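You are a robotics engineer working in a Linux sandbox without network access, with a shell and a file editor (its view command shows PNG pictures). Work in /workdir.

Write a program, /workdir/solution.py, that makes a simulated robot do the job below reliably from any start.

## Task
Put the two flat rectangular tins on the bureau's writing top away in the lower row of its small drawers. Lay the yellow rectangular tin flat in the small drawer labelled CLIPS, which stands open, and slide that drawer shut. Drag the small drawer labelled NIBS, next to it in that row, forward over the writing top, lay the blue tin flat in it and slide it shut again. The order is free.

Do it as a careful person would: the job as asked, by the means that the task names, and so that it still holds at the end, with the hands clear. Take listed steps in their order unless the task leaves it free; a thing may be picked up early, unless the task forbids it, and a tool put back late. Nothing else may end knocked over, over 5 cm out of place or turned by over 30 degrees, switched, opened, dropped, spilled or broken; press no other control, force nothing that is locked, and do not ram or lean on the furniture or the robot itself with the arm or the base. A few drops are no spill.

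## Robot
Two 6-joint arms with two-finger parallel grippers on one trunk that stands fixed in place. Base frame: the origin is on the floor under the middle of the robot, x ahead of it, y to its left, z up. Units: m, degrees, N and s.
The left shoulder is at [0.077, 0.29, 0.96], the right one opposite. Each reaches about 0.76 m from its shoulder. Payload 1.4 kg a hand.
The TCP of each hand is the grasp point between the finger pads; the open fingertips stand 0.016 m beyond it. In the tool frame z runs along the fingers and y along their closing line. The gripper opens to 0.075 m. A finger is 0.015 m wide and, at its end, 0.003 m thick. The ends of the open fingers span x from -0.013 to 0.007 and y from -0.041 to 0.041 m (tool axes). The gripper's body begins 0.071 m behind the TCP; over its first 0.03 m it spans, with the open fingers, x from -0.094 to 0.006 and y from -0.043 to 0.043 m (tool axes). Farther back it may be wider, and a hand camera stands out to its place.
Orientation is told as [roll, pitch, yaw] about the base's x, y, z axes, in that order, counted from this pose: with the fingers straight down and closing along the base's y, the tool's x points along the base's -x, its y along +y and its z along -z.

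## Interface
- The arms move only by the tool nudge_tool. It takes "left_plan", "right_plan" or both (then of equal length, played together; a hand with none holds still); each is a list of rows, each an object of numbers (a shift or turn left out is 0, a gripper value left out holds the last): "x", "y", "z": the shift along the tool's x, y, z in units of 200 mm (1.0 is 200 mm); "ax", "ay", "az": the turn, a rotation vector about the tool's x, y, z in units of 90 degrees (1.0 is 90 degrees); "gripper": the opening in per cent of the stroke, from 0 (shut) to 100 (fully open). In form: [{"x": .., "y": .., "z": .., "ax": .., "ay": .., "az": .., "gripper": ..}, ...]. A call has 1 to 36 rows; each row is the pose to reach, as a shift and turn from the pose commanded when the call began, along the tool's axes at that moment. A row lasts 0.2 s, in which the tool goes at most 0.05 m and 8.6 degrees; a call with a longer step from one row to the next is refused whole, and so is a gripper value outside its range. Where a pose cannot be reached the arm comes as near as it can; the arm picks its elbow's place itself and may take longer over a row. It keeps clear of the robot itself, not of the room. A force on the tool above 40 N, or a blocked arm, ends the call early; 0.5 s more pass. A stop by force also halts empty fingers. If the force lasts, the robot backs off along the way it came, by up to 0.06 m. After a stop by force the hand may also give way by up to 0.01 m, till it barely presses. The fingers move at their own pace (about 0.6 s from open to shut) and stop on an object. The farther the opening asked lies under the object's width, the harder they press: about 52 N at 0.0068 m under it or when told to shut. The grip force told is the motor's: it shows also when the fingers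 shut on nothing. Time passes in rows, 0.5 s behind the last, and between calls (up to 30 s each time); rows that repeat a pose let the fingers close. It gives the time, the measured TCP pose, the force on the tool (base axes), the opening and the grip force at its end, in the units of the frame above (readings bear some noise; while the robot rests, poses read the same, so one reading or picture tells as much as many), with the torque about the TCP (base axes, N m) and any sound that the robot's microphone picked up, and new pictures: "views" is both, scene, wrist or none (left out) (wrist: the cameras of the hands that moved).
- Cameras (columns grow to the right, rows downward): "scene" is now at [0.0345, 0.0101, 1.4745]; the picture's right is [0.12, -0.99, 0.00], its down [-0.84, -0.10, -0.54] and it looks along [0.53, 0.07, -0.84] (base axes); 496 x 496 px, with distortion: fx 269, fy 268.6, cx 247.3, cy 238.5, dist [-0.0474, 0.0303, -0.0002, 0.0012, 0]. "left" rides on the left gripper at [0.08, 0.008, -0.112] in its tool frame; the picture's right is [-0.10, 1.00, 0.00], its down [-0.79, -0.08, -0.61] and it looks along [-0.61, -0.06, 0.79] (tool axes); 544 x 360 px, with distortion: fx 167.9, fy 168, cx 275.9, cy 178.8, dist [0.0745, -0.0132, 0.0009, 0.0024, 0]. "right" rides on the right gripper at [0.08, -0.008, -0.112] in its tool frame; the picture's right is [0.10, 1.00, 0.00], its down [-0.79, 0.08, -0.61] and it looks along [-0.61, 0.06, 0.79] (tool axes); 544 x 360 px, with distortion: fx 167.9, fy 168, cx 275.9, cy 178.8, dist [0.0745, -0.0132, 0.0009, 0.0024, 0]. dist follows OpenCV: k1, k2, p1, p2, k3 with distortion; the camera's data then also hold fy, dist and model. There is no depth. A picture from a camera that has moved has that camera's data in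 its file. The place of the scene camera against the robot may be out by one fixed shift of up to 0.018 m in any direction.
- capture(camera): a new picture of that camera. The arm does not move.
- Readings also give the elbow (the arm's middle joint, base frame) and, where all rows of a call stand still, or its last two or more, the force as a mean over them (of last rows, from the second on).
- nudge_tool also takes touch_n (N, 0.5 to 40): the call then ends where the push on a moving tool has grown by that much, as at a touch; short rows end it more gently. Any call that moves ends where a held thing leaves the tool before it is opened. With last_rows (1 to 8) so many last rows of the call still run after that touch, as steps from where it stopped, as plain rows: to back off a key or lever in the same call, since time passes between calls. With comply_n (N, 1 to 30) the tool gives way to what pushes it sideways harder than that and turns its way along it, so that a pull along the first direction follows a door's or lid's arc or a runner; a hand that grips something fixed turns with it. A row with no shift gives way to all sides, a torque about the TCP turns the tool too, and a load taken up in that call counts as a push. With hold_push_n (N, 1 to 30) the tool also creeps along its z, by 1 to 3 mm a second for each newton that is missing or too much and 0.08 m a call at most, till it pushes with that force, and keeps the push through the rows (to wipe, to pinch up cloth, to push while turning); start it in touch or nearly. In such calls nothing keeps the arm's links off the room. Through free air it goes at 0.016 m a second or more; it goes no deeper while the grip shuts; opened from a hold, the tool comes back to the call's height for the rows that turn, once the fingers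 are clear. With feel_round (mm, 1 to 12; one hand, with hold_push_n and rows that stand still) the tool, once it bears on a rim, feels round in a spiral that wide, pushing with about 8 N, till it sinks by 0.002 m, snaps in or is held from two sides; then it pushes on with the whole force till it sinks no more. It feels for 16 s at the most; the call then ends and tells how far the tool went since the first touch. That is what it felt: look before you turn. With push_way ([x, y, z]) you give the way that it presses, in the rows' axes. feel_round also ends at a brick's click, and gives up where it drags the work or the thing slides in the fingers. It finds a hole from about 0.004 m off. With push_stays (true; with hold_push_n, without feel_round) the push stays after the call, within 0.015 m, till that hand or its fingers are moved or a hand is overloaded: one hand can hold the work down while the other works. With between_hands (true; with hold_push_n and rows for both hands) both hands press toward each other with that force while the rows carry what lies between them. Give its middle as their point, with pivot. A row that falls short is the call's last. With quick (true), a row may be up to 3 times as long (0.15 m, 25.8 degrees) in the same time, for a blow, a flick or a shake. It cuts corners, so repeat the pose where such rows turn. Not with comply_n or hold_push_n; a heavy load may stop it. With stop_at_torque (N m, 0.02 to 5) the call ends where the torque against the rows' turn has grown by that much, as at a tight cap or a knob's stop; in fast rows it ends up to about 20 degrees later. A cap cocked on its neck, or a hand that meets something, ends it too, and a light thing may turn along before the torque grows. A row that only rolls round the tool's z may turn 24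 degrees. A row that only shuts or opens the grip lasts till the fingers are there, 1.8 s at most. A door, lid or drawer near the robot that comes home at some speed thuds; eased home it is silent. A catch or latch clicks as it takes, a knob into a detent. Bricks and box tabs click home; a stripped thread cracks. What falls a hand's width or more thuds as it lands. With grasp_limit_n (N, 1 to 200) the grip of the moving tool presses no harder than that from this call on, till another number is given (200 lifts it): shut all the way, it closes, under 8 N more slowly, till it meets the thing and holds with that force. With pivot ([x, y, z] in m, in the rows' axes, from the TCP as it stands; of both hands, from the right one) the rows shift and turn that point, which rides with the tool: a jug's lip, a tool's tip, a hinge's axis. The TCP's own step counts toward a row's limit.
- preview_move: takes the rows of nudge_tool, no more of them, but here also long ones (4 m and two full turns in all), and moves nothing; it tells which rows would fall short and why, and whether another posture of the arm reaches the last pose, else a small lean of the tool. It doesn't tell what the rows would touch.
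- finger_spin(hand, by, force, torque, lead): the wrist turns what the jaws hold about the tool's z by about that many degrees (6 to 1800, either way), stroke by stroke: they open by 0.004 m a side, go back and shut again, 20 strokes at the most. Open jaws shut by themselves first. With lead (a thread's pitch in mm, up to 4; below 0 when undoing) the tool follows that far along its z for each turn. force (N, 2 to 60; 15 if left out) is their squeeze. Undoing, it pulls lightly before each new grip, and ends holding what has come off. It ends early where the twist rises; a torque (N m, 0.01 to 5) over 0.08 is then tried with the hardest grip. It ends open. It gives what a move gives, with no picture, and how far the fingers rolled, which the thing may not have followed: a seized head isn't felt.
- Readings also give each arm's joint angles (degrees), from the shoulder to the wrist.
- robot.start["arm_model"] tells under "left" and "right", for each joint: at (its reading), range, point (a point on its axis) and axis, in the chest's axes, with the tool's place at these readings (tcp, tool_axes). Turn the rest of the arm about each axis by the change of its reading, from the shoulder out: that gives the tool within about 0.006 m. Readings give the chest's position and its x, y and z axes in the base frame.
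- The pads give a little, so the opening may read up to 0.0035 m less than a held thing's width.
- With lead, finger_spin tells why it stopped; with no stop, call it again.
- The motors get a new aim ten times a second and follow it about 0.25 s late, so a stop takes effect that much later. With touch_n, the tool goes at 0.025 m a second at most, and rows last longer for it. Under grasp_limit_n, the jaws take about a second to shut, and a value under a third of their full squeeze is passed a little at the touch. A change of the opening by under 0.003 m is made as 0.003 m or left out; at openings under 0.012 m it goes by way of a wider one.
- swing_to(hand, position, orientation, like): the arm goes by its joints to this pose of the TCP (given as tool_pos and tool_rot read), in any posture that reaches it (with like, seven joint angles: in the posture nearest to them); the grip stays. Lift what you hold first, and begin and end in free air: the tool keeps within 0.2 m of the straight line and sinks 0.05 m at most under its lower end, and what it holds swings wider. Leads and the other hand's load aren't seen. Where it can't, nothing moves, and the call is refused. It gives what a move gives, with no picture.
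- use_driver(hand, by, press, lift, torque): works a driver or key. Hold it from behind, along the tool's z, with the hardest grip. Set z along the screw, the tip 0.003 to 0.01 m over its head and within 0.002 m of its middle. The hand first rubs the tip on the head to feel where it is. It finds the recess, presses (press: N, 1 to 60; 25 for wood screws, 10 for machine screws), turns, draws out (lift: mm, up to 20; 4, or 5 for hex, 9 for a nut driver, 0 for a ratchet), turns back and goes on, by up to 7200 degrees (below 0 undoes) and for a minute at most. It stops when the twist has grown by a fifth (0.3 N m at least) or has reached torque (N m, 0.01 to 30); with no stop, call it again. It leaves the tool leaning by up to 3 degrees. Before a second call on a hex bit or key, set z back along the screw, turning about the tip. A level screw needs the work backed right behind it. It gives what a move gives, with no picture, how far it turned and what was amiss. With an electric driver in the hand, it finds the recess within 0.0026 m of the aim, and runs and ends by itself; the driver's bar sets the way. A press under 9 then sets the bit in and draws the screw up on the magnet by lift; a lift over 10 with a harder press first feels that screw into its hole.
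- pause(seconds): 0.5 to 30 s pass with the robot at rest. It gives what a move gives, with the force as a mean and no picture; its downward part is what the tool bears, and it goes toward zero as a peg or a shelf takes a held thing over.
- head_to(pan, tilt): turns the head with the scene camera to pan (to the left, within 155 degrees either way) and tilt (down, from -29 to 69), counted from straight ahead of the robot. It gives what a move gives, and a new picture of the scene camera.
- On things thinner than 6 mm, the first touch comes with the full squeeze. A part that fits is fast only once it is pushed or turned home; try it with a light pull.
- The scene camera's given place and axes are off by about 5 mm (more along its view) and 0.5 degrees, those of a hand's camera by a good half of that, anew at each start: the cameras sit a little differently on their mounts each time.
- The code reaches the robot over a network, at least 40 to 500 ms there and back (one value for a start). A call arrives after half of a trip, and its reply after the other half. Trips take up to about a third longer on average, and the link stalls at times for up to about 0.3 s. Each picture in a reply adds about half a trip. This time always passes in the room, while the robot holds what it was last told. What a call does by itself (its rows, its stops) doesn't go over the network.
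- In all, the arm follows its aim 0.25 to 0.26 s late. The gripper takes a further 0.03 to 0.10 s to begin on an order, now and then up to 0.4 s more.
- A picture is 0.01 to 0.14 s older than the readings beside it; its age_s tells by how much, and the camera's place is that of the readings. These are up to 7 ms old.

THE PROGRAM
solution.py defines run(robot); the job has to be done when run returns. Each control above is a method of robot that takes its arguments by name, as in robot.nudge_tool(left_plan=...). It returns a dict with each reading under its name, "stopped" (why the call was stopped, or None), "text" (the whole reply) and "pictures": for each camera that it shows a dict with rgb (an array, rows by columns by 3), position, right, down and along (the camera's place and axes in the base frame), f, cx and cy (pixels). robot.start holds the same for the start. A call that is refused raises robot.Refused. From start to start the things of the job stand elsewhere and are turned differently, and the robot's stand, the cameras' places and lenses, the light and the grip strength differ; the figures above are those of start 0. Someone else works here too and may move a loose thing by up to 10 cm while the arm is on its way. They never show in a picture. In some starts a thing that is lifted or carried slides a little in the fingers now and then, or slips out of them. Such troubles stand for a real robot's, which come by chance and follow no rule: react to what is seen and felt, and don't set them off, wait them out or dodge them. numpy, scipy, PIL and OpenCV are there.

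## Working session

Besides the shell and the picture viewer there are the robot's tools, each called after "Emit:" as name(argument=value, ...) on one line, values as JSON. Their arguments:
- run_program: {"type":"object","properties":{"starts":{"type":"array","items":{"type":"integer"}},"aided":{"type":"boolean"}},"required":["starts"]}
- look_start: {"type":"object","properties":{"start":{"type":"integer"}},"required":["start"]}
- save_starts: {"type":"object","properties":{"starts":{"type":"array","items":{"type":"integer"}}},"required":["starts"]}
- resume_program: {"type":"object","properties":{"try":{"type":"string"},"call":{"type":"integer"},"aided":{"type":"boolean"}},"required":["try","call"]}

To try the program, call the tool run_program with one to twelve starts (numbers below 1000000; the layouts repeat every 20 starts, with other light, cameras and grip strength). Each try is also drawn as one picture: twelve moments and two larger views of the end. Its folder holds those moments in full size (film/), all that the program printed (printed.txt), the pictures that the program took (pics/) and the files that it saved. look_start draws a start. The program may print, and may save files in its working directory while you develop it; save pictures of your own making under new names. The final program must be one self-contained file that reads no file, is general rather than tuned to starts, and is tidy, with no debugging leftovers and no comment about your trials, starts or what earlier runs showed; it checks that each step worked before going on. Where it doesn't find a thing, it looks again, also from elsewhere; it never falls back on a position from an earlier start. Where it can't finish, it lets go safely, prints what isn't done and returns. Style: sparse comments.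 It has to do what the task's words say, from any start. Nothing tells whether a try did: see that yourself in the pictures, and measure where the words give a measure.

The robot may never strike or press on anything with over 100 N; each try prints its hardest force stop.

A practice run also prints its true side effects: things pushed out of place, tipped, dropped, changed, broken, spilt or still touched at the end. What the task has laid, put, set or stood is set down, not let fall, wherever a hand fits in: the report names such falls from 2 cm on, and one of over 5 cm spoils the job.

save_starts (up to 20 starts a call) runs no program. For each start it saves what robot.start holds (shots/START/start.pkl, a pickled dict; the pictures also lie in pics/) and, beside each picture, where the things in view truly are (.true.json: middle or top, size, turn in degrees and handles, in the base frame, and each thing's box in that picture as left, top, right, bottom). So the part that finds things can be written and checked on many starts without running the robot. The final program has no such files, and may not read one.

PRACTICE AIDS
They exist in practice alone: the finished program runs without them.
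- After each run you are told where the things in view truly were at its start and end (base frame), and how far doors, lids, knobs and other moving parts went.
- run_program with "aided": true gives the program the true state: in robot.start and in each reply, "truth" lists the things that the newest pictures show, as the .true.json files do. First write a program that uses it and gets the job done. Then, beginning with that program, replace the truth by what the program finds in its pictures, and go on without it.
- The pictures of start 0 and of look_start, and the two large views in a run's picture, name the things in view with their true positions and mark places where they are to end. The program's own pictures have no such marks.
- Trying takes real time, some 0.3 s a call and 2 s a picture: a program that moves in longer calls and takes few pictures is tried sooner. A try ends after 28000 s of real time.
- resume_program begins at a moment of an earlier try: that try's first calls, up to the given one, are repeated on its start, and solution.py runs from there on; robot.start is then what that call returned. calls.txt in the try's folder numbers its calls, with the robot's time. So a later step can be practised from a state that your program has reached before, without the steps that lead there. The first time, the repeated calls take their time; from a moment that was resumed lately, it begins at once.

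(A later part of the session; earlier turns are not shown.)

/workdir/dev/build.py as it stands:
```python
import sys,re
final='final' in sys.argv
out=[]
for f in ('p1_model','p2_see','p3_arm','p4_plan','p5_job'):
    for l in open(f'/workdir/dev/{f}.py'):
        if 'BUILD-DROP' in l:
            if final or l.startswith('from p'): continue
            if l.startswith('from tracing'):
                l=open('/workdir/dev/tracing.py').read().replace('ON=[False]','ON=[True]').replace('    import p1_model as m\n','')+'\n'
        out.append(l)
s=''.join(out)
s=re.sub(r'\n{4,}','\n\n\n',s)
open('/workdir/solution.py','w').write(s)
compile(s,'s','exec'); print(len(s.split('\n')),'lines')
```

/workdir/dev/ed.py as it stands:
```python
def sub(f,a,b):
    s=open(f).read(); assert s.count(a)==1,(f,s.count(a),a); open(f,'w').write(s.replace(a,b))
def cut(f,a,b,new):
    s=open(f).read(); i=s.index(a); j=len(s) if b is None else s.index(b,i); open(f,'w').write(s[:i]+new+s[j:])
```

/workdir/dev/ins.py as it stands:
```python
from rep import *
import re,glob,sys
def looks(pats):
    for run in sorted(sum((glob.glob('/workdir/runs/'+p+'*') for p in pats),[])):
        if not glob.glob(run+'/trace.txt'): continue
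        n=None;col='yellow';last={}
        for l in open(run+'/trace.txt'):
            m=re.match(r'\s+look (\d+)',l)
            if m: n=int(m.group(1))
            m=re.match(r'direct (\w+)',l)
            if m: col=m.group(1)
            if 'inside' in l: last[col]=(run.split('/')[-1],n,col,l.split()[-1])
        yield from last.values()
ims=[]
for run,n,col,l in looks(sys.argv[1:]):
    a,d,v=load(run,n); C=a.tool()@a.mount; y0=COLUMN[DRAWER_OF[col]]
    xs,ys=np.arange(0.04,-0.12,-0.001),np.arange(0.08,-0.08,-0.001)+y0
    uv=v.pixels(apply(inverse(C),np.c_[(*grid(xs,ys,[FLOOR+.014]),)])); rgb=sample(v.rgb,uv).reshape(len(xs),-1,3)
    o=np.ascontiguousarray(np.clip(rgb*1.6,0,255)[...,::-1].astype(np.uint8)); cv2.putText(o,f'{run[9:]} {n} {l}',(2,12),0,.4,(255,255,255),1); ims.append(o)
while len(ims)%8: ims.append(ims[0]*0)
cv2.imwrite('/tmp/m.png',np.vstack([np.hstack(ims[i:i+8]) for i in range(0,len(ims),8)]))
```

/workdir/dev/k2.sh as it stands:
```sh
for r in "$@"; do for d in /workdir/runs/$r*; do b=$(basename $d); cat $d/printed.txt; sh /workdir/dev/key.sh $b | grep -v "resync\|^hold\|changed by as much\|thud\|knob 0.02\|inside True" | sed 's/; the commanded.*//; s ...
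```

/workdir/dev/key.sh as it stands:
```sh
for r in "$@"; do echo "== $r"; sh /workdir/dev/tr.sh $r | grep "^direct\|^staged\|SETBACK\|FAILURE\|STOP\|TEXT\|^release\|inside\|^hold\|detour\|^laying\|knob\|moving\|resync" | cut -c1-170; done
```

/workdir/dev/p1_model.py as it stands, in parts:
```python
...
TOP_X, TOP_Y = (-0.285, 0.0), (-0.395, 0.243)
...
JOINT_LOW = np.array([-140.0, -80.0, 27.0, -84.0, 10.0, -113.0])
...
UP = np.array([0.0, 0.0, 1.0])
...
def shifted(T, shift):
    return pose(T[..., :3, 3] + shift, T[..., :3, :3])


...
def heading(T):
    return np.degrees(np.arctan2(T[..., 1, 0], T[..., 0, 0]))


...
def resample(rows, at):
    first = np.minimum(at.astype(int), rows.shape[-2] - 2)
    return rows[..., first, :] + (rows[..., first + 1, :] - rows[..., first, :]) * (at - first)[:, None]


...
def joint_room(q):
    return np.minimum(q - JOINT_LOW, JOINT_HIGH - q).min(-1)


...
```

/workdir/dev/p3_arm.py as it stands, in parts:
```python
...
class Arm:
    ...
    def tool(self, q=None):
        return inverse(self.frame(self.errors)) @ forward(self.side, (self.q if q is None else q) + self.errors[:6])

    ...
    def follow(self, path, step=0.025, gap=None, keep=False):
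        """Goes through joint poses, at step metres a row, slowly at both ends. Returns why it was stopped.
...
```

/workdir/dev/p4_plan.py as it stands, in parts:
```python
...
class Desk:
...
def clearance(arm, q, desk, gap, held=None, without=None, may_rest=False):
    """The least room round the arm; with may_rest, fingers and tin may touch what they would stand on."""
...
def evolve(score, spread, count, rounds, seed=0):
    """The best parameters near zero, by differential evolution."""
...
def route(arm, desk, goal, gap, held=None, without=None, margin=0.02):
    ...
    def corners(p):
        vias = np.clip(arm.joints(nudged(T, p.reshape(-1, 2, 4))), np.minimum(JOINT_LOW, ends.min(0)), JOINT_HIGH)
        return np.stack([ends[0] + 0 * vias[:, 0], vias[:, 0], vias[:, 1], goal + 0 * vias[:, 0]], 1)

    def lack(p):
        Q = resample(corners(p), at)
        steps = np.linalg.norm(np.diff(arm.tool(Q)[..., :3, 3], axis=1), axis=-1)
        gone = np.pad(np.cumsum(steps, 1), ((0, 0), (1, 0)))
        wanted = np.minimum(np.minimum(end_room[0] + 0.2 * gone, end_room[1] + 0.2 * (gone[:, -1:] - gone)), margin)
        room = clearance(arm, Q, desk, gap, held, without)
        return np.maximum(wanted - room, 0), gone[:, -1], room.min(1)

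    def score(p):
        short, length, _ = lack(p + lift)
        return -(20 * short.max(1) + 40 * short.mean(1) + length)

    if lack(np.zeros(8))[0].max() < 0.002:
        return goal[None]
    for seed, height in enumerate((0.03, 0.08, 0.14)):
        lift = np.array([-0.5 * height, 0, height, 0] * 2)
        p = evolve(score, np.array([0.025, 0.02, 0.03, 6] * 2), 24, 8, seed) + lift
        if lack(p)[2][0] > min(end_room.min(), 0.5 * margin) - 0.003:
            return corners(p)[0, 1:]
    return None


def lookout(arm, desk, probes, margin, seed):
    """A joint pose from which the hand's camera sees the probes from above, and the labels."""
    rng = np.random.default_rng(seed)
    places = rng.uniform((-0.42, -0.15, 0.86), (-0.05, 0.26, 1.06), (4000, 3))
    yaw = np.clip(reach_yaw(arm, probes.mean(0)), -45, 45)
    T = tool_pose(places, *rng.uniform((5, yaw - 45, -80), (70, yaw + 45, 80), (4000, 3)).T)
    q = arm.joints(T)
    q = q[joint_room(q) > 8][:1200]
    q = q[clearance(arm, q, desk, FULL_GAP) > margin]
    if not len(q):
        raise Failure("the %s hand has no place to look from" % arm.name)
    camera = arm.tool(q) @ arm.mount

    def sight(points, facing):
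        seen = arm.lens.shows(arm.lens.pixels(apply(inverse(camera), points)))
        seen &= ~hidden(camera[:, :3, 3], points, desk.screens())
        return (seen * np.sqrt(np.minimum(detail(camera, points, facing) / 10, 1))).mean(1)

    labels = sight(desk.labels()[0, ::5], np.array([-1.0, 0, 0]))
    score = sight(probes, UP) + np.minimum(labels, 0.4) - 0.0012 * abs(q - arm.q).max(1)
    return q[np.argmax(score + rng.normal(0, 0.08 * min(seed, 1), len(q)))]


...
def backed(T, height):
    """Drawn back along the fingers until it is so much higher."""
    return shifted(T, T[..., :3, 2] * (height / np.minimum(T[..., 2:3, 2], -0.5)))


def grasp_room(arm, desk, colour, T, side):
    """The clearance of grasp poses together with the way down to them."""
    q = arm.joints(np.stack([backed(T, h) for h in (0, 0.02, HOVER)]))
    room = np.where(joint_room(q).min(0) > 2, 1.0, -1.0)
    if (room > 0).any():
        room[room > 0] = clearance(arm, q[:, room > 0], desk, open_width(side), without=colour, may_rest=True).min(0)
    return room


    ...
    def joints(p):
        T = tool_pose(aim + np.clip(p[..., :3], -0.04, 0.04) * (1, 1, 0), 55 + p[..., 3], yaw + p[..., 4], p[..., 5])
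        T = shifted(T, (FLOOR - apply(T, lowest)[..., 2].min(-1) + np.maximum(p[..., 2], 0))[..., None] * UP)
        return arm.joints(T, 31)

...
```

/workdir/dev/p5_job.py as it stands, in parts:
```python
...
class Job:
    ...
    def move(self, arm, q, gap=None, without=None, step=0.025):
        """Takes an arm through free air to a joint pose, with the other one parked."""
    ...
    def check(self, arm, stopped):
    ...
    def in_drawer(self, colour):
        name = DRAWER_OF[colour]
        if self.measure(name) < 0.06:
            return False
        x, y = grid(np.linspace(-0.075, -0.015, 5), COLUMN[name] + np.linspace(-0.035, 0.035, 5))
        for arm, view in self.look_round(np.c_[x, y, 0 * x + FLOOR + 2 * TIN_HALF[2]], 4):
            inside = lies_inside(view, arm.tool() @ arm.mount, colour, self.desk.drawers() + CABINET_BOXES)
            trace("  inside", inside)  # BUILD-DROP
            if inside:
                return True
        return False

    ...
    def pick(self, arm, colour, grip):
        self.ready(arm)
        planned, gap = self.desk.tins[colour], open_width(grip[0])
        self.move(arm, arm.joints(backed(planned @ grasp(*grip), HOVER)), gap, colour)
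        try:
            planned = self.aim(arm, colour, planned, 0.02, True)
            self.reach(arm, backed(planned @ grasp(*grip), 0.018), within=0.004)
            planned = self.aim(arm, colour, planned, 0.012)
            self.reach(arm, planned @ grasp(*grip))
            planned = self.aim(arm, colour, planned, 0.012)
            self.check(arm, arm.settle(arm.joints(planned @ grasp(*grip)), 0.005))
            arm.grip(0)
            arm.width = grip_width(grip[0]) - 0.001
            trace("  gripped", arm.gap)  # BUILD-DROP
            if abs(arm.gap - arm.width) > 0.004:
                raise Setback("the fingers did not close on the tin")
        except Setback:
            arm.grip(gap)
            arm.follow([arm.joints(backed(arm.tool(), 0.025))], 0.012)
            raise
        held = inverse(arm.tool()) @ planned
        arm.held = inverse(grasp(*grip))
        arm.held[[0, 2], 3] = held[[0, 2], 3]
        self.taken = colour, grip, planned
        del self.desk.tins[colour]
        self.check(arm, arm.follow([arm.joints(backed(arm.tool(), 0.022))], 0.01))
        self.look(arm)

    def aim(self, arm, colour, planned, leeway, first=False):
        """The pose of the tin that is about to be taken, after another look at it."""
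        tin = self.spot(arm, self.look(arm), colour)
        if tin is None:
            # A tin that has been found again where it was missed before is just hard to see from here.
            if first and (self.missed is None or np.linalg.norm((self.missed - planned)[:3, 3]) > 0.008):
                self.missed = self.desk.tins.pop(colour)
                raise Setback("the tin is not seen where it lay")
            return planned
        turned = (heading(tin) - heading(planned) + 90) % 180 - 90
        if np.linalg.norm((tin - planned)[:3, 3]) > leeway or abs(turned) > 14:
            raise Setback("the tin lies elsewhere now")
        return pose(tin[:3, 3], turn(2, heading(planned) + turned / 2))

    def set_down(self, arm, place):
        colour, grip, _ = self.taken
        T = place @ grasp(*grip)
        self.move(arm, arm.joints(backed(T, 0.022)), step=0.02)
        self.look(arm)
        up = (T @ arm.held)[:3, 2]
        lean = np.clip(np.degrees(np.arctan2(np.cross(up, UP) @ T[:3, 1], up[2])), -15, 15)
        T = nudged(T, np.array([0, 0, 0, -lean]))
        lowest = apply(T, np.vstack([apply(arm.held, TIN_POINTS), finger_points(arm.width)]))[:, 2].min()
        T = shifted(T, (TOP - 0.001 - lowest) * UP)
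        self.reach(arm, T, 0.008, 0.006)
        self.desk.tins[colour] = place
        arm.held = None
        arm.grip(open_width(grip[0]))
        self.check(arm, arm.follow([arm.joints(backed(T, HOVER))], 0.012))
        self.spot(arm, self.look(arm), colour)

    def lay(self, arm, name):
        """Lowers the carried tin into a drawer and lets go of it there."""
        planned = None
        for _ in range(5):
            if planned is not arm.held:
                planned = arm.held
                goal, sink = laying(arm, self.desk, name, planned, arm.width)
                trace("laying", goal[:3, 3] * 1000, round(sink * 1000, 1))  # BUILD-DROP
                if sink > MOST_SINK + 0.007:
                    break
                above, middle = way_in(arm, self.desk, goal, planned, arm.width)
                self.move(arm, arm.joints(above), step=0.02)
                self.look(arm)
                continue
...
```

View /tmp/m.png

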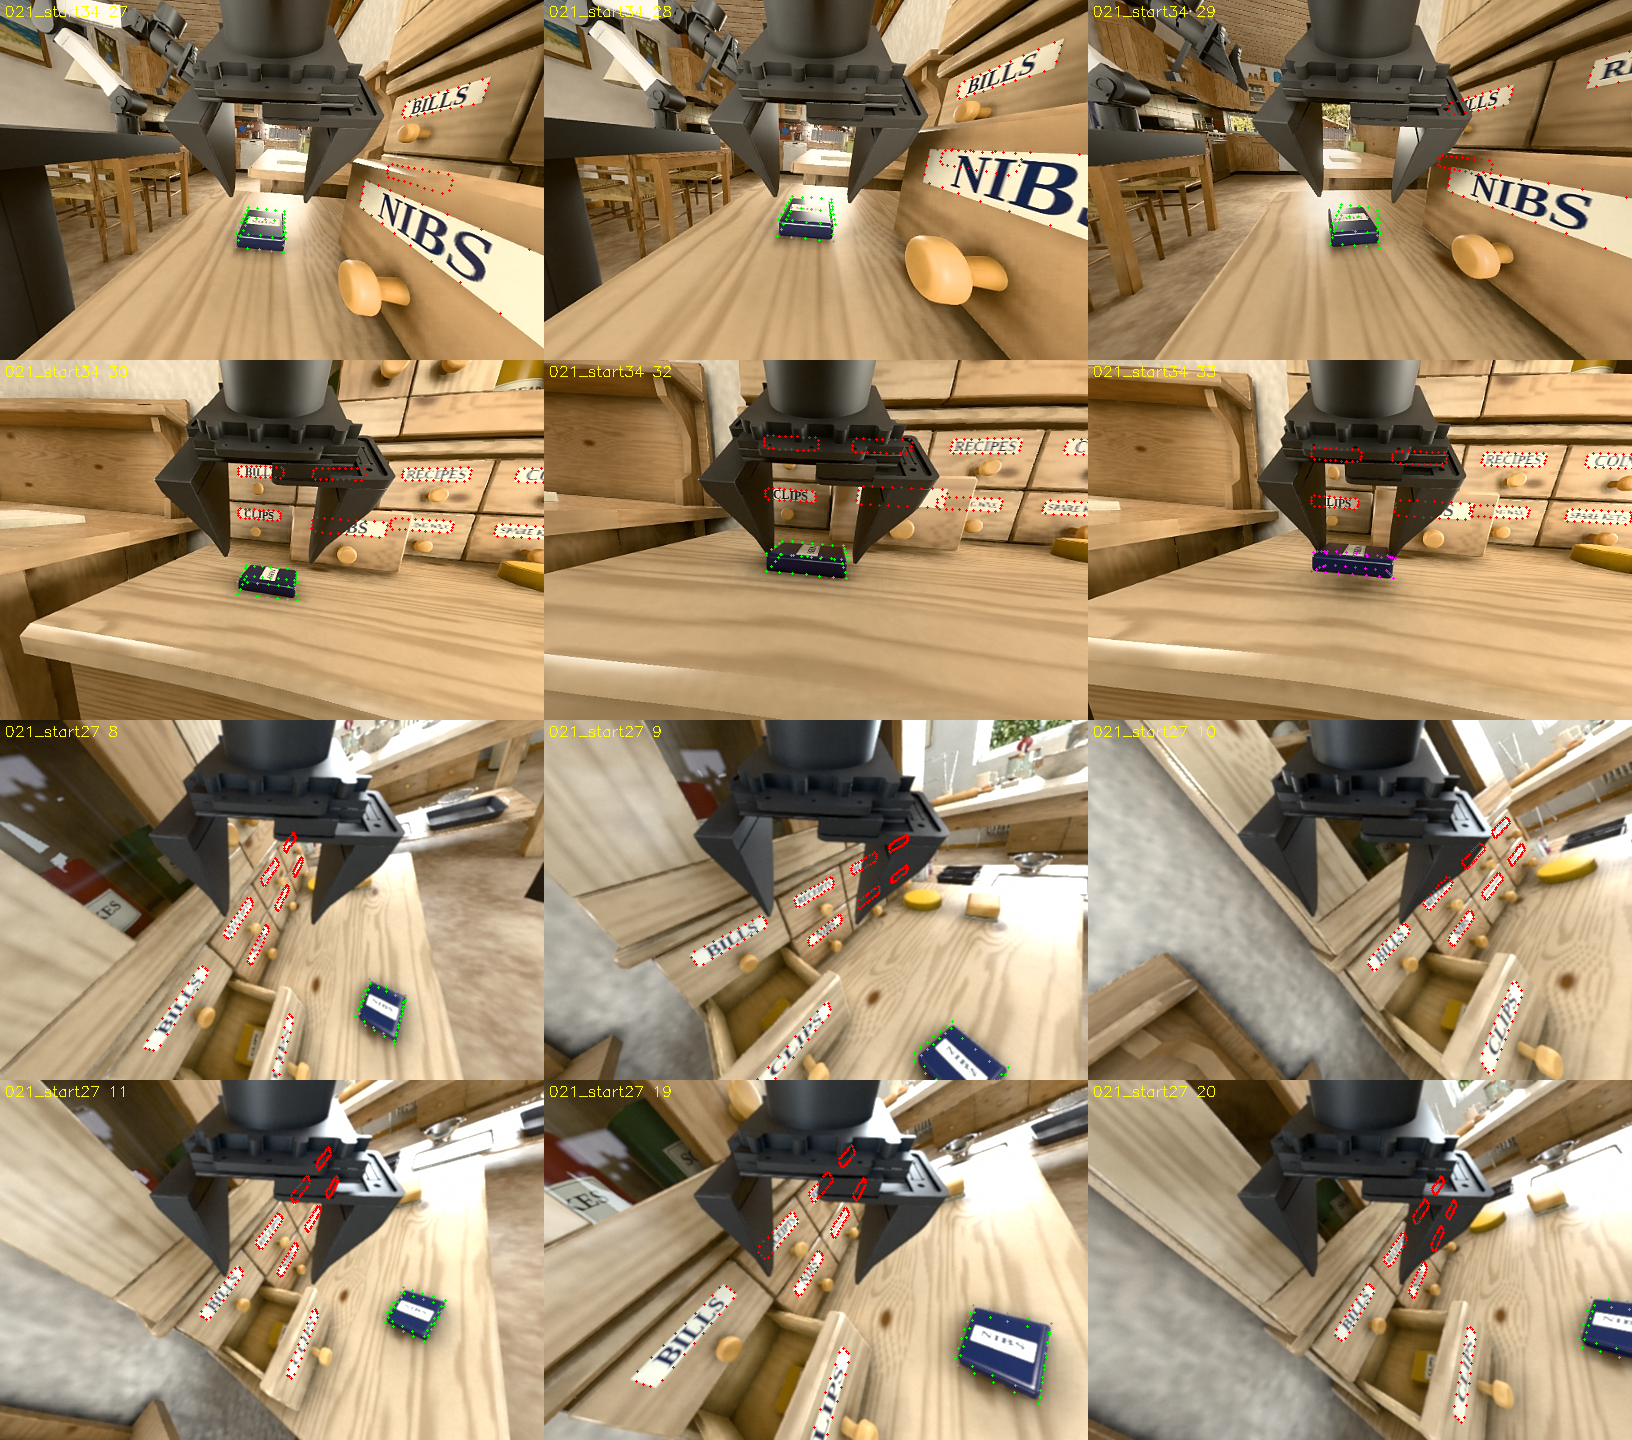

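```bash
cd /workdir/dev; python3 - <<'E'
from ed import *
sub('p5_job.py','abs(turned) > 14:','abs(turned) > 24:')
sub('p5_job.py','heading(planned) + turned / 2))','heading(planned) + turned / 3))')
sub('p5_job.py','np.linspace(-0.075, -0.015, 5)','np.linspace(-0.075, -0.035, 5)')
sub('p5_job.py','''        self.check(arm, arm.follow([arm.joints(backed(arm.tool(), 0.022))], 0.01))
''','''        self.check(arm, arm.follow([lifted(arm, self.desk, arm.tool())], 0.01))
''')
sub('p5_job.py','''        self.move(arm, arm.joints(backed(T, 0.022)), step=0.02)
''','''        self.move(arm, lifted(arm, self.desk, T), step=0.02)
''')
sub('p5_job.py','''        planned = None
        for _ in range(5):
            if planned is not arm.held:
''','''        planned = goal = None
        for _ in range(6):
            if planned is not arm.held or joint_room(arm.joints(goal)) < -1:
''')
sub('p4_plan.py','''def grasp_room(''','''def lifted(arm, desk, T):
    """The joint pose with a held tin a little above T: straight above it where there is room."""
    q = arm.joints(np.stack([shifted(T, 0.022 * UP), backed(T, 0.022)]), JOINT_LOW[2])
    return q[np.argmax(np.minimum(clearance(arm, q, desk, arm.gap, arm.held, may_rest=True), -0.0001 + 0.005))]


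def grasp_room(''')
sub('p4_plan.py','''np.stack([shifted(T, 0.022 * UP), backed(T, 0.022)]), JOINT_LOW[2])''','''np.stack([shifted(T, 0.022 * UP), backed(T, 0.022)]), JOINT_LOW[2] + 2)''')
sub('p4_plan.py','-0.0001 + 0.005','0.005')
cut('p4_plan.py','    def lack(p):','def lookout(','''    def lack(p):
        Q = resample(corners(p), at)
        tools = arm.tool(Q)
        gone = np.pad(np.cumsum(np.linalg.norm(np.diff(tools[..., :3, 3], axis=1), axis=-1), 1), ((0, 0), (1, 0)))
        wanted = np.minimum(np.minimum(end_room[0] + 0.2 * gone, end_room[1] + 0.2 * (gone[:, -1:] - gone)), margin)
        room, cost = clearance(arm, Q, desk, gap, held, without), gone[:, -1]
        if held is not None:
            # A tin is carried over the writing top, away from its edges.
            x, y, _ = np.moveaxis((tools @ held)[..., :3, 3], -1, 0)
            cost = cost + 10 * (np.maximum(TOP_X[0] + 0.05 - x, 0) + np.maximum(y - TOP_Y[1] + 0.05, 0)).mean(1)
        return np.maximum(wanted - room, 0), cost, room.min(1)

    def score(p):
        short, cost, _ = lack(p + lift)
        return -(20 * short.max(1) + 40 * short.mean(1) + cost)

    if lack(np.zeros(8))[0].max() < 0.002:
        return goal[None]
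    for seed, height in enumerate((0.03, 0.08, 0.14)):
        lift = np.array([-0.5 * height * (held is None), 0, height, 0] * 2)
        p = evolve(score, np.array([0.025, 0.02, 0.03, 6] * 2), 24, 12, seed) + lift
        if lack(p)[2][0] > min(end_room.min(), 0.5 * margin) - 0.003:
            return corners(p)[0, 1:]
    return None


''')
E
grep -n "def lifted" -A5 p4_plan.py; sed -n '/def put_away/,/def put_back/p' p5_job.py; python3 build.py
```

```text
158:def lifted(arm, desk, T):
159-    """The joint pose with a held tin a little above T: straight above it where there is room."""
160-    q = arm.joints(np.stack([shifted(T, 0.022 * UP), backed(T, 0.022)]), JOINT_LOW[2] + 2)
161-    return q[np.argmax(np.minimum(clearance(arm, q, desk, arm.gap, arm.held, may_rest=True), 0.005))]
162-
163-
    def put_away(self, colour):
        """Gets a tin into its drawer step by step, starting afresh after each setback."""
        name, moves, pulls, pushed, laid = DRAWER_OF[colour], 0, 0, False, False
        self.desk.tins.pop(colour, None)
        for _ in range(20):
            try:
                self.put_back()
                if laid and self.in_drawer(colour):
                    return
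                if colour not in self.desk.tins and not self.survey(colour):
                    if self.in_drawer(colour):
                        return
                    if laid:
                        print("The %s tin was let go inside the %s drawer, but is not seen lying flat." % (colour, name))
                        return
                    raise Failure("the %s tin is not seen" % colour)
                laid, slid = False, self.measure(name)
                is_open, keep_free = slid > TRAVEL - (0.004 if pulls < 2 else 0.01), []
                if not is_open:
                    bare = self.desk.changed()
                    del bare.tins[colour]
                    puller, hold = self.best_hold(name, on_knob, slid, bare)
                    keep_free = sweep(name, hold)
                blocks = box_distance(apply(self.desk.tins[colour], TIN_POINTS), keep_free).min() < 0.005
                sink, arm, grip = self.best_grasp(colour)
                trace("direct", colour, round(sink * 1000, 1), arm and arm.name, grip, blocks)  # BUILD-DROP
                if blocks or sink > (0.027 if moves < 2 else MOST_SINK):
                    better, mover, first_grip, place = self.best_place(colour, keep_free)
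                    trace("staged", round(better * 1000, 1), mover and mover.name, first_grip, place is not None and (place[:2, 3] * 1000, round(heading(place))))  # BUILD-DROP
                    if better < (np.inf if blocks else sink - 0.006):
                        self.pick(mover, colour, first_grip)
                        self.set_down(mover, place)
                        moves += 1
                        continue
                if blocks:
                    raise Failure("the %s tin lies in the way of its drawer and cannot be taken there" % colour)
                if is_open and sink == np.inf:
                    if pushed:
                        raise Failure("the %s tin cannot be taken where it lies" % colour)
                    # The open drawer may keep the hand from the tin.
                    pushed = True
                    self.push(name, 0.04)
                elif not is_open:
                    pulls += 1
                    self.pull(puller, name, hold, min(5 * pulls ** 2, 25))
                else:
                    self.pick(arm, colour, grip)
                    self.lay(arm, name)
                    laid = True
            except Setback as setback:  # BUILD-DROP
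                trace("SETBACK", setback)  # BUILD-DROP
            except Setback:
                continue
        raise Failure("the %s tin went wrong too often" % colour)

    def put_back(self):
1562 lines
```

Emit:
run_program(starts=[30,41,52,59,50,53,60,61])

```text
start 30: the program ran to its end; ended at 337 s after 146 calls; force stops 0; side effects: none; picture: runs/022_start30/film.png
truly, at the start (base frame, m): paper clip tin middle [0.512, 0.088, 0.782], turned -178.0 degrees; pigeon clips top [0.74, 0.086, 0.794], turned 0.0 degrees; clips drawer middle [0.708, 0.086, 0.812], slid to 0.112 (shut 0.0, open 0.112); nibs drawer middle [0.82, -0.064, 0.812], slid to 0.0 (shut 0.0, open 0.112); nib tin middle [0.548, -0.041, 0.782], turned 73.0 degrees; polishing block middle [0.566, -0.278, 0.792], turned -80.0 degrees
truly, at the end (base frame, m): clips drawer middle [0.82, 0.086, 0.812], slid to -0.0 (shut 0.0, open 0.112); nibs drawer middle [0.82, -0.064, 0.812], slid to -0.0 (shut 0.0, open 0.112); nib tin middle [0.826, -0.086, 0.8], turned 86.0 degrees; polishing block middle [0.566, -0.278, 0.792], turned -80.0 degrees; label pad middle [0.65, 0.5, 0.807], turned 0.0 degrees; beeswax tin middle [0.696, -0.33, 0.787], turned -90.0 degrees
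truly, parts that move: clips drawer slides from 0 (shut) to 112 (open) mm: 112 at the start, -0 to 112 on the way, -0 at the end; nibs drawer slides from 0 (shut) to 112 (open) mm: 0 at the start, 0 to 112 on the way, -0 at the end; bills drawer slides from 0 (shut) to 112 (open) mm: 0 at the start, 0 to 0 on the way, 0 at the end; receipts drawer slides from 0 (shut) to 112 (open) mm: 0 at the start, 0 to 0 on the way, 0 at the end; top bureau drawer slides from 0 (shut) to 304 (open) mm: 0 at the start, 0 to 0 on the way, 0 at the end; recipes drawer slides from 0 (shut) to 112 (open) mm: 0 at the start, 0 to 0 on the way, 0 at the end; sealing wax drawer slides from 0 (shut) to 112 (open) mm: 0 at the start, 0 to 0 on the way, 0 at the end; left cookbook cupboard door turns from 0 (shut) to 100 (open) degrees: 0 at the start, 0 to 0 on the way, 0 at the end

start 41: the program ran to its end; ended at 248 s after 111 calls; force stops 0; side effects: none; picture: runs/022_start41/film.png
truly, at the start (base frame, m): paper clip tin middle [0.404, -0.317, 0.782], turned 58.0 degrees; clips drawer middle [0.526, -0.475, 0.812], slid to 0.112 (shut 0.0, open 0.112); nibs drawer middle [0.499, -0.661, 0.812], slid to 0.0 (shut 0.0, open 0.112); nib tin middle [0.307, -0.492, 0.782], turned -166.0 degrees; polishing block middle [0.158, -0.642, 0.792], turned -125.0 degrees; receipts drawer middle [0.499, -0.661, 0.897], slid to 0.0 (shut 0.0, open 0.112); bills drawer middle [0.605, -0.554, 0.897], slid to 0.0 (shut 0.0, open 0.112); soups tin middle [0.515, -0.687, 1.051], turned -130.0 degrees; cakes tin middle [0.606, -0.6, 1.051], turned -139.0 degrees; left cookbook cupboard door middle [0.506, -0.56, 1.287], turned to 0.0 degrees (shut 0.0, open 100.0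); recipes drawer middle [0.393, -0.767, 0.897], slid to 0.0 (shut 0.0, open 0.112); top bureau drawer middle [0.33, -0.599, 0.648], slid to 0.0 (shut 0.0, open 0.304); beeswax tin middle [0.223, -0.761, 0.787], turned -135.0 degrees; sealing wax drawer middle [0.393, -0.767, 0.812], slid to 0.0 (shut 0.0, open 0.112)
truly, at the end (base frame, m): paper clip tin middle [0.611, -0.562, 0.8], turned 46.0 degrees; pigeon clips top [0.628, -0.577, 0.794], turned -45.0 degrees; clips drawer middle [0.605, -0.554, 0.812], slid to -0.0 (shut 0.0, open 0.112); nibs drawer middle [0.499, -0.661, 0.812], slid to -0.0 (shut 0.0, open 0.112); nib tin middle [0.508, -0.661, 0.8], turned -134.0 degrees; pigeon nibs top [0.522, -0.683, 0.794], turned -45.0 degrees; bills drawer middle [0.605, -0.554, 0.897], slid to 0.0 (shut 0.0, open 0.112); left cookbook cupboard door middle [0.506, -0.56, 1.287], turned to 0.0 degrees (shut 0.0, open 100.0); cakes tin middle [0.606, -0.6, 1.051], turned -139.0 degrees; receipts drawer middle [0.499, -0.661, 0.897], slid to 0.0 (shut 0.0, open 0.112); soups tin middle [0.515, -0.687, 1.051], turned -130.0 degrees
truly, parts that move: clips drawer slides from 0 (shut) to 112 (open) mm: 112 at the start, -0 to 112 on the way, -0 at the end; nibs drawer slides from 0 (shut) to 112 (open) mm: 0 at the start, 0 to 112 on the way, -0 at the end; receipts drawer slides from 0 (shut) to 112 (open) mm: 0 at the start, 0 to 0 on the way, 0 at the end; bills drawer slides from 0 (shut) to 112 (open) mm: 0 at the start, 0 to 0 on the way, 0 at the end; left cookbook cupboard door turns from 0 (shut) to 100 (open) degrees: 0 at the start, 0 to 0 on the way, 0 at the end; recipes drawer slides from 0 (shut) to 112 (open) mm: 0 at the start, 0 to 0 on the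 way, 0 at the end; top bureau drawer slides from 0 (shut) to 304 (open) mm: 0 at the start, 0 to 0 on the way, 0 at the end; sealing wax drawer slides from 0 (shut) to 112 (open) mm: 0 at the start, 0 to 0 on the way, 0 at the end

start 52: the program ran to its end; ended at 281 s after 122 calls; force stops 0; side effects: none; picture: runs/022_start52/film.png
truly, at the start (base frame, m): paper clip tin middle [0.58, -0.002, 0.782], turned 44.0 degrees; clips drawer middle [0.708, -0.014, 0.812], slid to 0.112 (shut 0.0, open 0.112); nibs drawer middle [0.82, -0.164, 0.812], slid to 0.0 (shut 0.0, open 0.112); nib tin middle [0.515, -0.194, 0.782], turned 159.0 degrees; polishing block middle [0.566, -0.366, 0.792], turned -80.0 degrees
truly, at the end (base frame, m): clips drawer middle [0.82, -0.014, 0.812], slid to -0.0 (shut 0.0, open 0.112); nibs drawer middle [0.82, -0.164, 0.812], slid to -0.0 (shut 0.0, open 0.112); polishing block middle [0.566, -0.366, 0.792], turned -80.0 degrees; label pad middle [0.65, 0.4, 0.807], turned 0.0 degrees
truly, parts that move: clips drawer slides from 0 (shut) to 112 (open) mm: 112 at the start, -0 to 112 on the way, -0 at the end; nibs drawer slides from 0 (shut) to 112 (open) mm: 0 at the start, 0 to 112 on the way, -0 at the end; bills drawer slides from 0 (shut) to 112 (open) mm: 0 at the start, 0 to 0 on the way, 0 at the end; receipts drawer slides from 0 (shut) to 112 (open) mm: 0 at the start, 0 to 0 on the way, 0 at the end; top bureau drawer slides from 0 (shut) to 304 (open) mm: 0 at the start, 0 to 0 on the way, 0 at the end; recipes drawer slides from 0 (shut) to 112 (open) mm: 0 at the start, 0 to 0 on the way, 0 at the end; sealing wax drawer slides from 0 (shut) to 112 (open) mm: 0 at the start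, 0 to 0 on the way, 0 at the end; left cookbook cupboard door turns from 0 (shut) to 100 (open) degrees: 0 at the start, 0 to 0 on the way, 0 at the end

start 59: the program ran to its end; ended at 393 s after 192 calls; force stops 1, the hardest at 40 N; side effects: none; picture: runs/022_start59/film.png
truly, at the start (base frame, m): paper clip tin middle [0.694, -0.299, 0.782], turned -165.0 degrees; pigeon clips top [0.686, -0.44, 0.794], turned -90.0 degrees; clips drawer middle [0.686, -0.408, 0.812], slid to 0.112 (shut 0.0, open 0.112); nibs drawer middle [0.536, -0.52, 0.812], slid to 0.0 (shut 0.0, open 0.112); nib tin middle [0.594, -0.275, 0.782], turned -153.0 degrees; beeswax tin middle [0.27, -0.396, 0.787], turned 180.0 degrees; coins drawer middle [0.236, -0.52, 0.897], slid to 0.0 (shut 0.0, open 0.112); polishing block middle [0.332, -0.266, 0.792], turned -170.0 degrees; recipes drawer middle [0.386, -0.52, 0.897], slid to 0.0 (shut 0.0, open 0.112); spare keys drawer middle [0.236, -0.52, 0.812], slid to 0.0 (shut 0.0, open 0.112); sealing wax drawer middle [0.386, -0.52, 0.812], slid to 0.0 (shut 0.0, open 0.112); jams tin middle [0.392, -0.551, 1.051], turned 178.0 degrees; receipts drawer middle [0.536, -0.52, 0.897], slid to 0.0 (shut 0.0, open 0.112); soups tin middle [0.528, -0.55, 1.051], turned -175.0 degrees; right cookbook cupboard door middle [0.308, -0.454, 1.287], turned to 0.0 degrees (shut 0.0, open 100.0); top bureau drawer middle [0.46, -0.357, 0.648], slid to 0.0 (shut 0.0, open 0.304)
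truly, at the end (base frame, m): clips drawer middle [0.686, -0.52, 0.812], slid to -0.0 (shut 0.0, open 0.112); nibs drawer middle [0.536, -0.52, 0.812], slid to -0.0 (shut 0.0, open 0.112); polishing block middle [0.332, -0.266, 0.792], turned -170.0 degrees; beeswax tin middle [0.27, -0.396, 0.787], turned 180.0 degrees; recipes drawer middle [0.386, -0.52, 0.897], slid to 0.0 (shut 0.0, open 0.112); jams tin middle [0.392, -0.551, 1.051], turned 178.0 degrees; sealing wax drawer middle [0.386, -0.52, 0.812], slid to 0.0 (shut 0.0, open 0.112); spare keys drawer middle [0.236, -0.52, 0.812], slid to 0.0 (shut 0.0, open 0.112); right cookbook cupboard door middle [0.308, -0.454, 1.287], turned to 0.0 degrees (shut 0.0, open 100.0); receipts drawer middle [0.536, -0.52, 0.897], slid to 0.0 (shut 0.0, open 0.112); mocha cup middle [0.341, -0.536, 1.307], turned 129.0 degrees; top bureau drawer middle [0.46, -0.357, 0.648], slid to 0.0 (shut 0.0, open 0.304); mocha cup middle [0.447, -0.54, 1.307], turned 130.0 degrees; cakes tin middle [0.654, -0.553, 1.051], turned 176.0 degrees; left cookbook cupboard door middle [0.612, -0.454, 1.287], turned to 0.0 degrees (shut 0.0, open 100.0); bills drawer middle [0.686, -0.52, 0.897], slid to 0.0 (shut 0.0, open 0.112)
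truly, parts that move: clips drawer slides from 0 (shut) to 112 (open) mm: 112 at the start, -0 to 112 on the way, -0 at the end; nibs drawer slides from 0 (shut) to 112 (open) mm: 0 at the start, 0 to 111.6 on the way, -0 at the end; coins drawer slides from 0 (shut) to 112 (open) mm: 0 at the start, 0 to 0 on the way, 0 at the end; recipes drawer slides from 0 (shut) to 112 (open) mm: 0 at the start, 0 to 0 on the way, 0 at the end; spare keys drawer slides from 0 (shut) to 112 (open) mm: 0 at the start, 0 to 0 on the way, 0 at the end; sealing wax drawer slides from 0 (shut) to 112 (open) mm: 0 at the start, 0 to 0 on the way, 0 at the end; receipts drawer slides from 0 (shut) to 112 (open) mm: 0 at the start, 0 to 0 on the way, 0 at the end; right cookbook cupboard door turns from 0 (shut) to 100 (open) degrees: 0 at the start, 0 to 0 on the way, 0 at the end

start 50: the program ran to its end; ended at 339 s after 142 calls; force stops 0; side effects: none; picture: runs/022_start50/film.png
truly, at the start (base frame, m): paper clip tin middle [0.512, 0.088, 0.782], turned -178.0 degrees; pigeon clips top [0.74, 0.086, 0.794], turned 0.0 degrees; clips drawer middle [0.708, 0.086, 0.812], slid to 0.112 (shut 0.0, open 0.112); nibs drawer middle [0.82, -0.064, 0.812], slid to 0.0 (shut 0.0, open 0.112); nib tin middle [0.548, -0.041, 0.782], turned 73.0 degrees; polishing block middle [0.566, -0.278, 0.792], turned -80.0 degrees
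truly, at the end (base frame, m): clips drawer middle [0.82, 0.086, 0.812], slid to -0.0 (shut 0.0, open 0.112); nibs drawer middle [0.82, -0.064, 0.812], slid to -0.0 (shut 0.0, open 0.112); nib tin middle [0.829, -0.085, 0.8], turned 92.0 degrees; polishing block middle [0.566, -0.278, 0.792], turned -80.0 degrees; label pad middle [0.65, 0.5, 0.807], turned 0.0 degrees; beeswax tin middle [0.696, -0.33, 0.787], turned -90.0 degrees
truly, parts that move: clips drawer slides from 0 (shut) to 112 (open) mm: 112 at the start, -0 to 112 on the way, -0 at the end; nibs drawer slides from 0 (shut) to 112 (open) mm: 0 at the start, 0 to 112 on the way, -0 at the end; receipts drawer slides from 0 (shut) to 112 (open) mm: 0 at the start, 0 to 0 on the way, 0 at the end; bills drawer slides from 0 (shut) to 112 (open) mm: 0 at the start, 0 to 0 on the way, 0 at the end; top bureau drawer slides from 0 (shut) to 304 (open) mm: 0 at the start, 0 to 0 on the way, 0 at the end; recipes drawer slides from 0 (shut) to 112 (open) mm: 0 at the start, 0 to 0 on the way, 0 at the end; sealing wax drawer slides from 0 (shut) to 112 (open) mm: 0 at the start, 0 to 0 on the way, 0 at the end; middle bureau drawer slides from 0 (shut) to 304 (open) mm: 0 at the start, 0 to 0 on the way, 0 at the end

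start 53: the program ran to its end; ended at 360 s after 132 calls; force stops 0; side effects: none; picture: runs/022_start53/film.png
truly, at the start (base frame, m): paper clip tin middle [0.565, 0.111, 0.782], turned -66.0 degrees; pigeon clips top [0.74, 0.086, 0.794], turned 0.0 degrees; clips drawer middle [0.708, 0.086, 0.812], slid to 0.112 (shut 0.0, open 0.112); nibs drawer middle [0.82, -0.064, 0.812], slid to 0.0 (shut 0.0, open 0.112); nib tin middle [0.591, 0.014, 0.782], turned 149.0 degrees; polishing block middle [0.566, -0.3, 0.792], turned -80.0 degrees
truly, at the end (base frame, m): clips drawer middle [0.82, 0.086, 0.812], slid to -0.0 (shut 0.0, open 0.112); nibs drawer middle [0.82, -0.064, 0.812], slid to -0.0 (shut 0.0, open 0.112); nib tin middle [0.824, -0.054, 0.8], turned 99.0 degrees; polishing block middle [0.566, -0.3, 0.792], turned -80.0 degrees; label pad middle [0.65, 0.5, 0.807], turned 0.0 degrees; beeswax tin middle [0.696, -0.33, 0.787], turned -90.0 degrees
truly, parts that move: clips drawer slides from 0 (shut) to 112 (open) mm: 112 at the start, -0 to 112 on the way, -0 at the end; nibs drawer slides from 0 (shut) to 112 (open) mm: 0 at the start, 0 to 112 on the way, -0 at the end; top bureau drawer slides from 0 (shut) to 304 (open) mm: 0 at the start, 0 to 0 on the way, 0 at the end; receipts drawer slides from 0 (shut) to 112 (open) mm: 0 at the start, 0 to 0 on the way, 0 at the end; bills drawer slides from 0 (shut) to 112 (open) mm: 0 at the start, 0 to 0 on the way, 0 at the end; recipes drawer slides from 0 (shut) to 112 (open) mm: 0 at the start, 0 to 0 on the way, 0 at the end; sealing wax drawer slides from 0 (shut) to 112 (open) mm: 0 at the start, 0 to 0 on the way, 0 at the end; middle bureau drawer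 slides from 0 (shut) to 304 (open) mm: 0 at the start, 0 to 0 on the way, 0 at the end

start 60: the program ran to its end; ended at 347 s after 146 calls; force stops 0; side effects: none; picture: runs/022_start60/film.png
truly, at the start (base frame, m): paper clip tin middle [0.601, 0.007, 0.782], turned -70.0 degrees; clips drawer middle [0.708, 0.086, 0.812], slid to 0.112 (shut 0.0, open 0.112); nibs drawer middle [0.82, -0.064, 0.812], slid to 0.0 (shut 0.0, open 0.112); nib tin middle [0.603, -0.123, 0.782], turned 127.0 degrees; polishing block middle [0.541, -0.33, 0.792], turned -80.0 degrees
truly, at the end (base frame, m): clips drawer middle [0.82, 0.086, 0.812], slid to -0.0 (shut 0.0, open 0.112); nibs drawer middle [0.82, -0.064, 0.812], slid to -0.0 (shut 0.0, open 0.112); nib tin middle [0.825, -0.085, 0.8], turned 87.0 degrees; polishing block middle [0.541, -0.33, 0.792], turned -80.0 degrees; label pad middle [0.65, 0.5, 0.807], turned 0.0 degrees; beeswax tin middle [0.696, -0.33, 0.787], turned -90.0 degrees
truly, parts that move: clips drawer slides from 0 (shut) to 112 (open) mm: 112 at the start, -0 to 112 on the way, -0 at the end; nibs drawer slides from 0 (shut) to 112 (open) mm: 0 at the start, 0 to 112 on the way, -0 at the end; receipts drawer slides from 0 (shut) to 112 (open) mm: 0 at the start, 0 to 0 on the way, 0 at the end; bills drawer slides from 0 (shut) to 112 (open) mm: 0 at the start, 0 to 0 on the way, 0 at the end; left cookbook cupboard door turns from 0 (shut) to 100 (open) degrees: 0 at the start, 0 to 0 on the way, 0 at the end; recipes drawer slides from 0 (shut) to 112 (open) mm: 0 at the start, 0 to 0 on the way, 0 at the end; top bureau drawer slides from 0 (shut) to 304 (open) mm: 0 at the start, 0 to 0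 on the way, 0 at the end; sealing wax drawer slides from 0 (shut) to 112 (open) mm: 0 at the start, 0 to 0 on the way, 0 at the end

start 61: the program ran to its end; ended at 285 s after 110 calls; force stops 0; side effects: none; picture: runs/022_start61/film.png
truly, at the start (base frame, m): paper clip tin middle [0.404, -0.317, 0.782], turned 58.0 degrees; clips drawer middle [0.526, -0.475, 0.812], slid to 0.112 (shut 0.0, open 0.112); nibs drawer middle [0.499, -0.661, 0.812], slid to 0.0 (shut 0.0, open 0.112); nib tin middle [0.307, -0.492, 0.782], turned -166.0 degrees; polishing block middle [0.158, -0.642, 0.792], turned -125.0 degrees; receipts drawer middle [0.499, -0.661, 0.897], slid to 0.0 (shut 0.0, open 0.112); bills drawer middle [0.605, -0.554, 0.897], slid to 0.0 (shut 0.0, open 0.112); top bureau drawer middle [0.33, -0.599, 0.648], slid to 0.0 (shut 0.0, open 0.304); cakes tin middle [0.606, -0.6, 1.051], turned -139.0 degrees; soups tin middle [0.515, -0.687, 1.051], turned -130.0 degrees; recipes drawer middle [0.393, -0.767, 0.897], slid to 0.0 (shut 0.0, open 0.112)
truly, at the end (base frame, m): paper clip tin middle [0.609, -0.561, 0.8], turned 46.0 degrees; pigeon clips top [0.628, -0.577, 0.794], turned -45.0 degrees; clips drawer middle [0.605, -0.554, 0.812], slid to -0.0 (shut 0.0, open 0.112); nibs drawer middle [0.499, -0.661, 0.812], slid to -0.0 (shut 0.0, open 0.112); nib tin middle [0.505, -0.666, 0.8], turned -134.0 degrees; bills drawer middle [0.605, -0.554, 0.897], slid to 0.0 (shut 0.0, open 0.112); left cookbook cupboard door middle [0.506, -0.56, 1.287], turned to 0.0 degrees (shut 0.0, open 100.0); cakes tin middle [0.606, -0.6, 1.051], turned -139.0 degrees; receipts drawer middle [0.499, -0.661, 0.897],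 slid to 0.0 (shut 0.0, open 0.112); soups tin middle [0.515, -0.687, 1.051], turned -130.0 degrees
truly, parts that move: clips drawer slides from 0 (shut) to 112 (open) mm: 112 at the start, -0 to 112 on the way, -0 at the end; nibs drawer slides from 0 (shut) to 112 (open) mm: 0 at the start, 0 to 112 on the way, -0 at the end; receipts drawer slides from 0 (shut) to 112 (open) mm: 0 at the start, 0 to 0 on the way, 0 at the end; bills drawer slides from 0 (shut) to 112 (open) mm: 0 at the start, 0 to 0 on the way, 0 at the end; top bureau drawer slides from 0 (shut) to 304 (open) mm: 0 at the start, 0 to 0 on the way, 0 at the end; recipes drawer slides from 0 (shut) to 112 (open) mm: 0 at the start, 0 to 0 on the way, 0 at the end; left cookbook cupboard door turns from 0 (shut) to 100 (open) degrees: 0 at the start, 0 to 0 on the way, 0 at the end; sealing wax drawer slides from 0 (shut) to 112 (open) mm: 0 at the start, 0 to 0 on the way, 0 at the end
```

```bash
cd /workdir; sh dev/k2.sh 022 | sed 's/direct [^|]*|//g; s/laying [^|]*|//g' | cut -c1-520; n=$(grep -n "40 N" runs/022_start59/trace.txt | head -1 | cut -d: -f1); sed -n "$((n-26)),$((n+12))p" runs/022_start59/trace.txt | grep -v "   fit\|found" | cut -c1-200; cd dev; python3 ins.py 022
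```

```text
== 022_start30|release [0.8 -1.8 -0.3] [-46.5 164. 823. ]|staged 29.0 left 0, 25.0, -0.007 [-230., 115.], 15|staged 29.0 left 0, 15.0, -0.007 [-230., 115.], 15|release [-0.6 1.4 -2. ] [-50.2 -14.4 821.4]| inside False|
== 022_start41|release [-0.3 -0.7 -0.6] [-46.6 145.6 801.6]|staged 1.1 right 0, 5.0, -0.007 [-200., -85.], -45|release [-1.9 -0.6 -0.4] [-48. 4.3 801.8]|
== 022_start50|release [-0.5 -0.8 2.4] [-31.6 157.8 814.8]|staged 18.3 left 0, 25.0, -0.007 [-215., 115.], 0|SETBACK the tin lies elsewhere now|staged 18.3 left 0, 10.0, -0.007 [-230., 165.], 15|release [0.5 0.4 1.1] [-48.3 -19.7 832.9]| inside False|
== 022_start52|staged 33.1 left 0, 30.0, -0.007 [-230., 165.], -60|release [-0.9 0.5 1. ] [-51.6 174.9 844. ]|staged 11.0 right 0, 15.0, -0.015 [-230., 115.], 45|release [2.4 0.1 1.8] [-29.1 -8.3 814.7]| inside False|
== 022_start53|release [-0.4 -0.1 -0.6] [-49.2 167.1 819.8]|staged 30.2 right 0, 35.0, -0.007 [-215., 115.], 45|staged 30.2 right 0, 30.0, -0.007 [-215., 115.], 45|staged 22.7 right 0, 30.0, -0.007 [-245., -35.], 90|release [-0.7 -0.5 -0.9] [-46.3 -15.4 823.2]| inside False|
== 022_start59|staged inf None None False|staged 15.9 right 1, 35.0, -0.005 [-170., -35.], -15|SETBACK the tin lies elsewhere now|staged 15.9 right 1, 35.0, -0.005 [-230., -35.], -30| STOP row 9 right hand: the force on the tool passed its limit at 40 N the readings are from after the stop|release [1. 2.5 5.8] [-50.4 158.4 822.5]|release [-0.8 -0.7 2.5] [-43.6 6. 805.1]|
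== 022_start60|staged 22.9 left 0, 45.0, -0.007 [-230., 190.], 0|release [-1. 0.2 -0.8] [-46. 168.9 824.1]|staged 13.2 right 0, 20.0, -0.015 [-230., 115.], 30|SETBACK the tin lies elsewhere now|release [-1.9 -0.9 0.1] [-51.2 -17.5 831.9]| inside False|
== 022_start61|release [-0.9 0.2 0.9] [-48.1 145.5 803. ]|staged 1.1 right 0, 5.0, -0.007 [-200., -85.], -45|release [-0.9 -0.3 -1. ] [-47.1 0.8 801.1]|
  synced [-0.1 -0.7 -0. ]
  r t111 at [-118.9  151.2  808.9] err [0. 0. 0.] q [  5.  73.  41.  40. 143.  99.] dq [0. 0. 0. 0. 0. 0.] 000000 F [1.3, -0.1, -0.2] gap 0.0211
  r t116 at [-148.4  142.3  823.4] err [-1.3  1.3 -2. ] q [  8.  72.  40.  46. 144. 104.] dq [ 0.1  0.4 -0.4 -0.3 -0.   0.1] +--+++ F [9.0, 2.2, -2.0] gap 0.0422
  fix 54/59 moves tip by [ 1.3 -0.2 -1. ]
  look 14 at [-147.1  142.1  822.4]
  r t119 at [-143.9  112.9  958. ] err [ 0.5  1.1 -3.1] q [  5.  46.  55.  43. 130.  74.] dq [ 0.   0.7 -0.5  0.1  0.4  0.1] --+--- F [7.1, 1.5, 0.8] gap 0.0751
  fix 68/72 moves tip by [-0.3 -0.1 -0.2]
  CLIPS 91.3
  NIBS 0.3
  look 15 at [-144.2  112.9  957.8]
hold [(array([26.7,  8.9, -3.5]), 6.7, 'right')]
direct yellow 15.9 right (2, np.float64(10.0), np.float64(0.013)) False
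  r t123 at [-147.   138.4  830.5] err [-0.7  2.1  3.1] q [  7.  65.  51.  37. 141.  99.] dq [ 0.  -0.1 -0.4 -0.1 -0.1  0. ] ++--++ F [-8.2, -1.8, 0.7] gap 0.0422
  fix 65/69 moves tip by [ 3.1 -0.1  0.8]
  look 16 at [-143.9  138.2  831.3]
  r t125 at [-130.3  144.8  820.5] err [0.5 1.9 3.8] q [  6.  66.  51.  34. 140.  96.] dq [-0.  -0.3 -0.  -0.4  0.1  0. ] -+---- F [0.6, 0.7, 1.2] gap 0.0422
  r t127 at [-130.8  144.1  818.5] err [0.1 1.2 1.8] q [  6.  66.  51.  34. 140.  96.] dq [-0.  -0.3  0.3 -0.6 -0.1 -0.5] 000000 F [-3.5, 0.1, 0.7] gap 0.0422
  fix 57/62 moves tip by [-2.8  0.   0.3]
  look 17 at [-133.6  144.2  818.8]
  r t129 at [-115.5  150.6  810.3] err [-0.2  0.9  4.2] q [  4.  68.  49.  32. 140.  93.] dq [ 0.  -0.3 -0.3  0.3  0.2  0.1] -+---- F [-5.2, 0.1, 0.4] gap 0.0422
  r t130 at [-115.   152.9  809.7] err [0.4 3.2 3.6] q [  4.  68.  49.  30. 140.  93.] dq [-0.  -0.2 -0.  -0.9  0.2 -0. ] 000000 F [0.6, 1.2, 1.1] gap 0.0422
  r t132 at [-114.9  149.1  803.5] err [ 0.4 -0.6 -2.5] q [  4.  69.  49.  32. 139.  93.] dq [-0.1  0.3 -0.2  0.3 -0.4 -0. ] 000000 F [-8.8, -1.0, 2.3] gap 0.0422
  r t133 at [-115.3  148.6  804. ] err [ 0.  -1.1 -2.1] q [  4.  69.  49.  32. 139.  93.] dq [-0.1  0.2 -0.2  0.5 -0.4 -0.1] 000000 F [-8.8, -2.0, 0.1] gap 0.0422
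  knob 0.0215
  r t136 at [-119.4  150.7  805. ] err [10.6  1.  -1. ] q [  4.  70.  48.  33. 140.  94.] dq [-1.  -0.1  0.9 -1.9  0.1 -1.5] ++-+++ F [-9.2, -5.2, -0.1] gap 0.0215
  r t144 at [-145.3  159.1  805.9] err [0. 0. 0.] q [  8.  79.  29.  47. 145. 104.] dq [0. 0. 0. 0. 0. 0.] 000000 F [-2.0, -13.3, -3.8] gap 0.0211
  STOP stopped in row 9 (right hand): the force on the tool passed its limit at 40 N (the readings are from after the stop); the commanded pose is now the me
  resync
  synced [-3.6 -1.6 -6. ]
  r t149 at [-161.7  130.   791.2] err [  8.7 -16.7 -25.6] q [ 10.  81.  27.  58. 148. 111.] dq [-0.1  0.2  5.3 -0.3  1.9  1.2] ++-+++ F [-9.3, -1.8, -1.1] gap 0.0422
  fix 46/75 moves tip by [-0.2  1.8  1.9]
  look 18 at [-162.   131.8  793.1]
  r t153 at [-143.9  115.7  967.3] err [0.5 3.8 6.3] q [  4.  45.  55.  43. 129.  73.] dq [-0.1  0.  -0.9 -0.3  0.1 -0. ] --+--- F [7.8, 1.0, 2.5] gap 0.0422
  fix 69/71 moves tip by [-0.7 -1.5 -3.1]
  CLIPS 111.1
  NIBS 0.5
  look 19 at [-144.2  110.5  956.9]
direct yellow 15.9 right (2, np.float64(10.0), np.float64(0.013)) False
  r t161 at [-237.7  -26.8  831.8] err [-0.5 -1.5 -1.2] q [  9.  43.  77.  50.  79. -50.] dq [0.1 0.1 0.  0.2 0.  0.2] +-++-- F [2.9, 0.4, -1.0] gap 0.0659
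```

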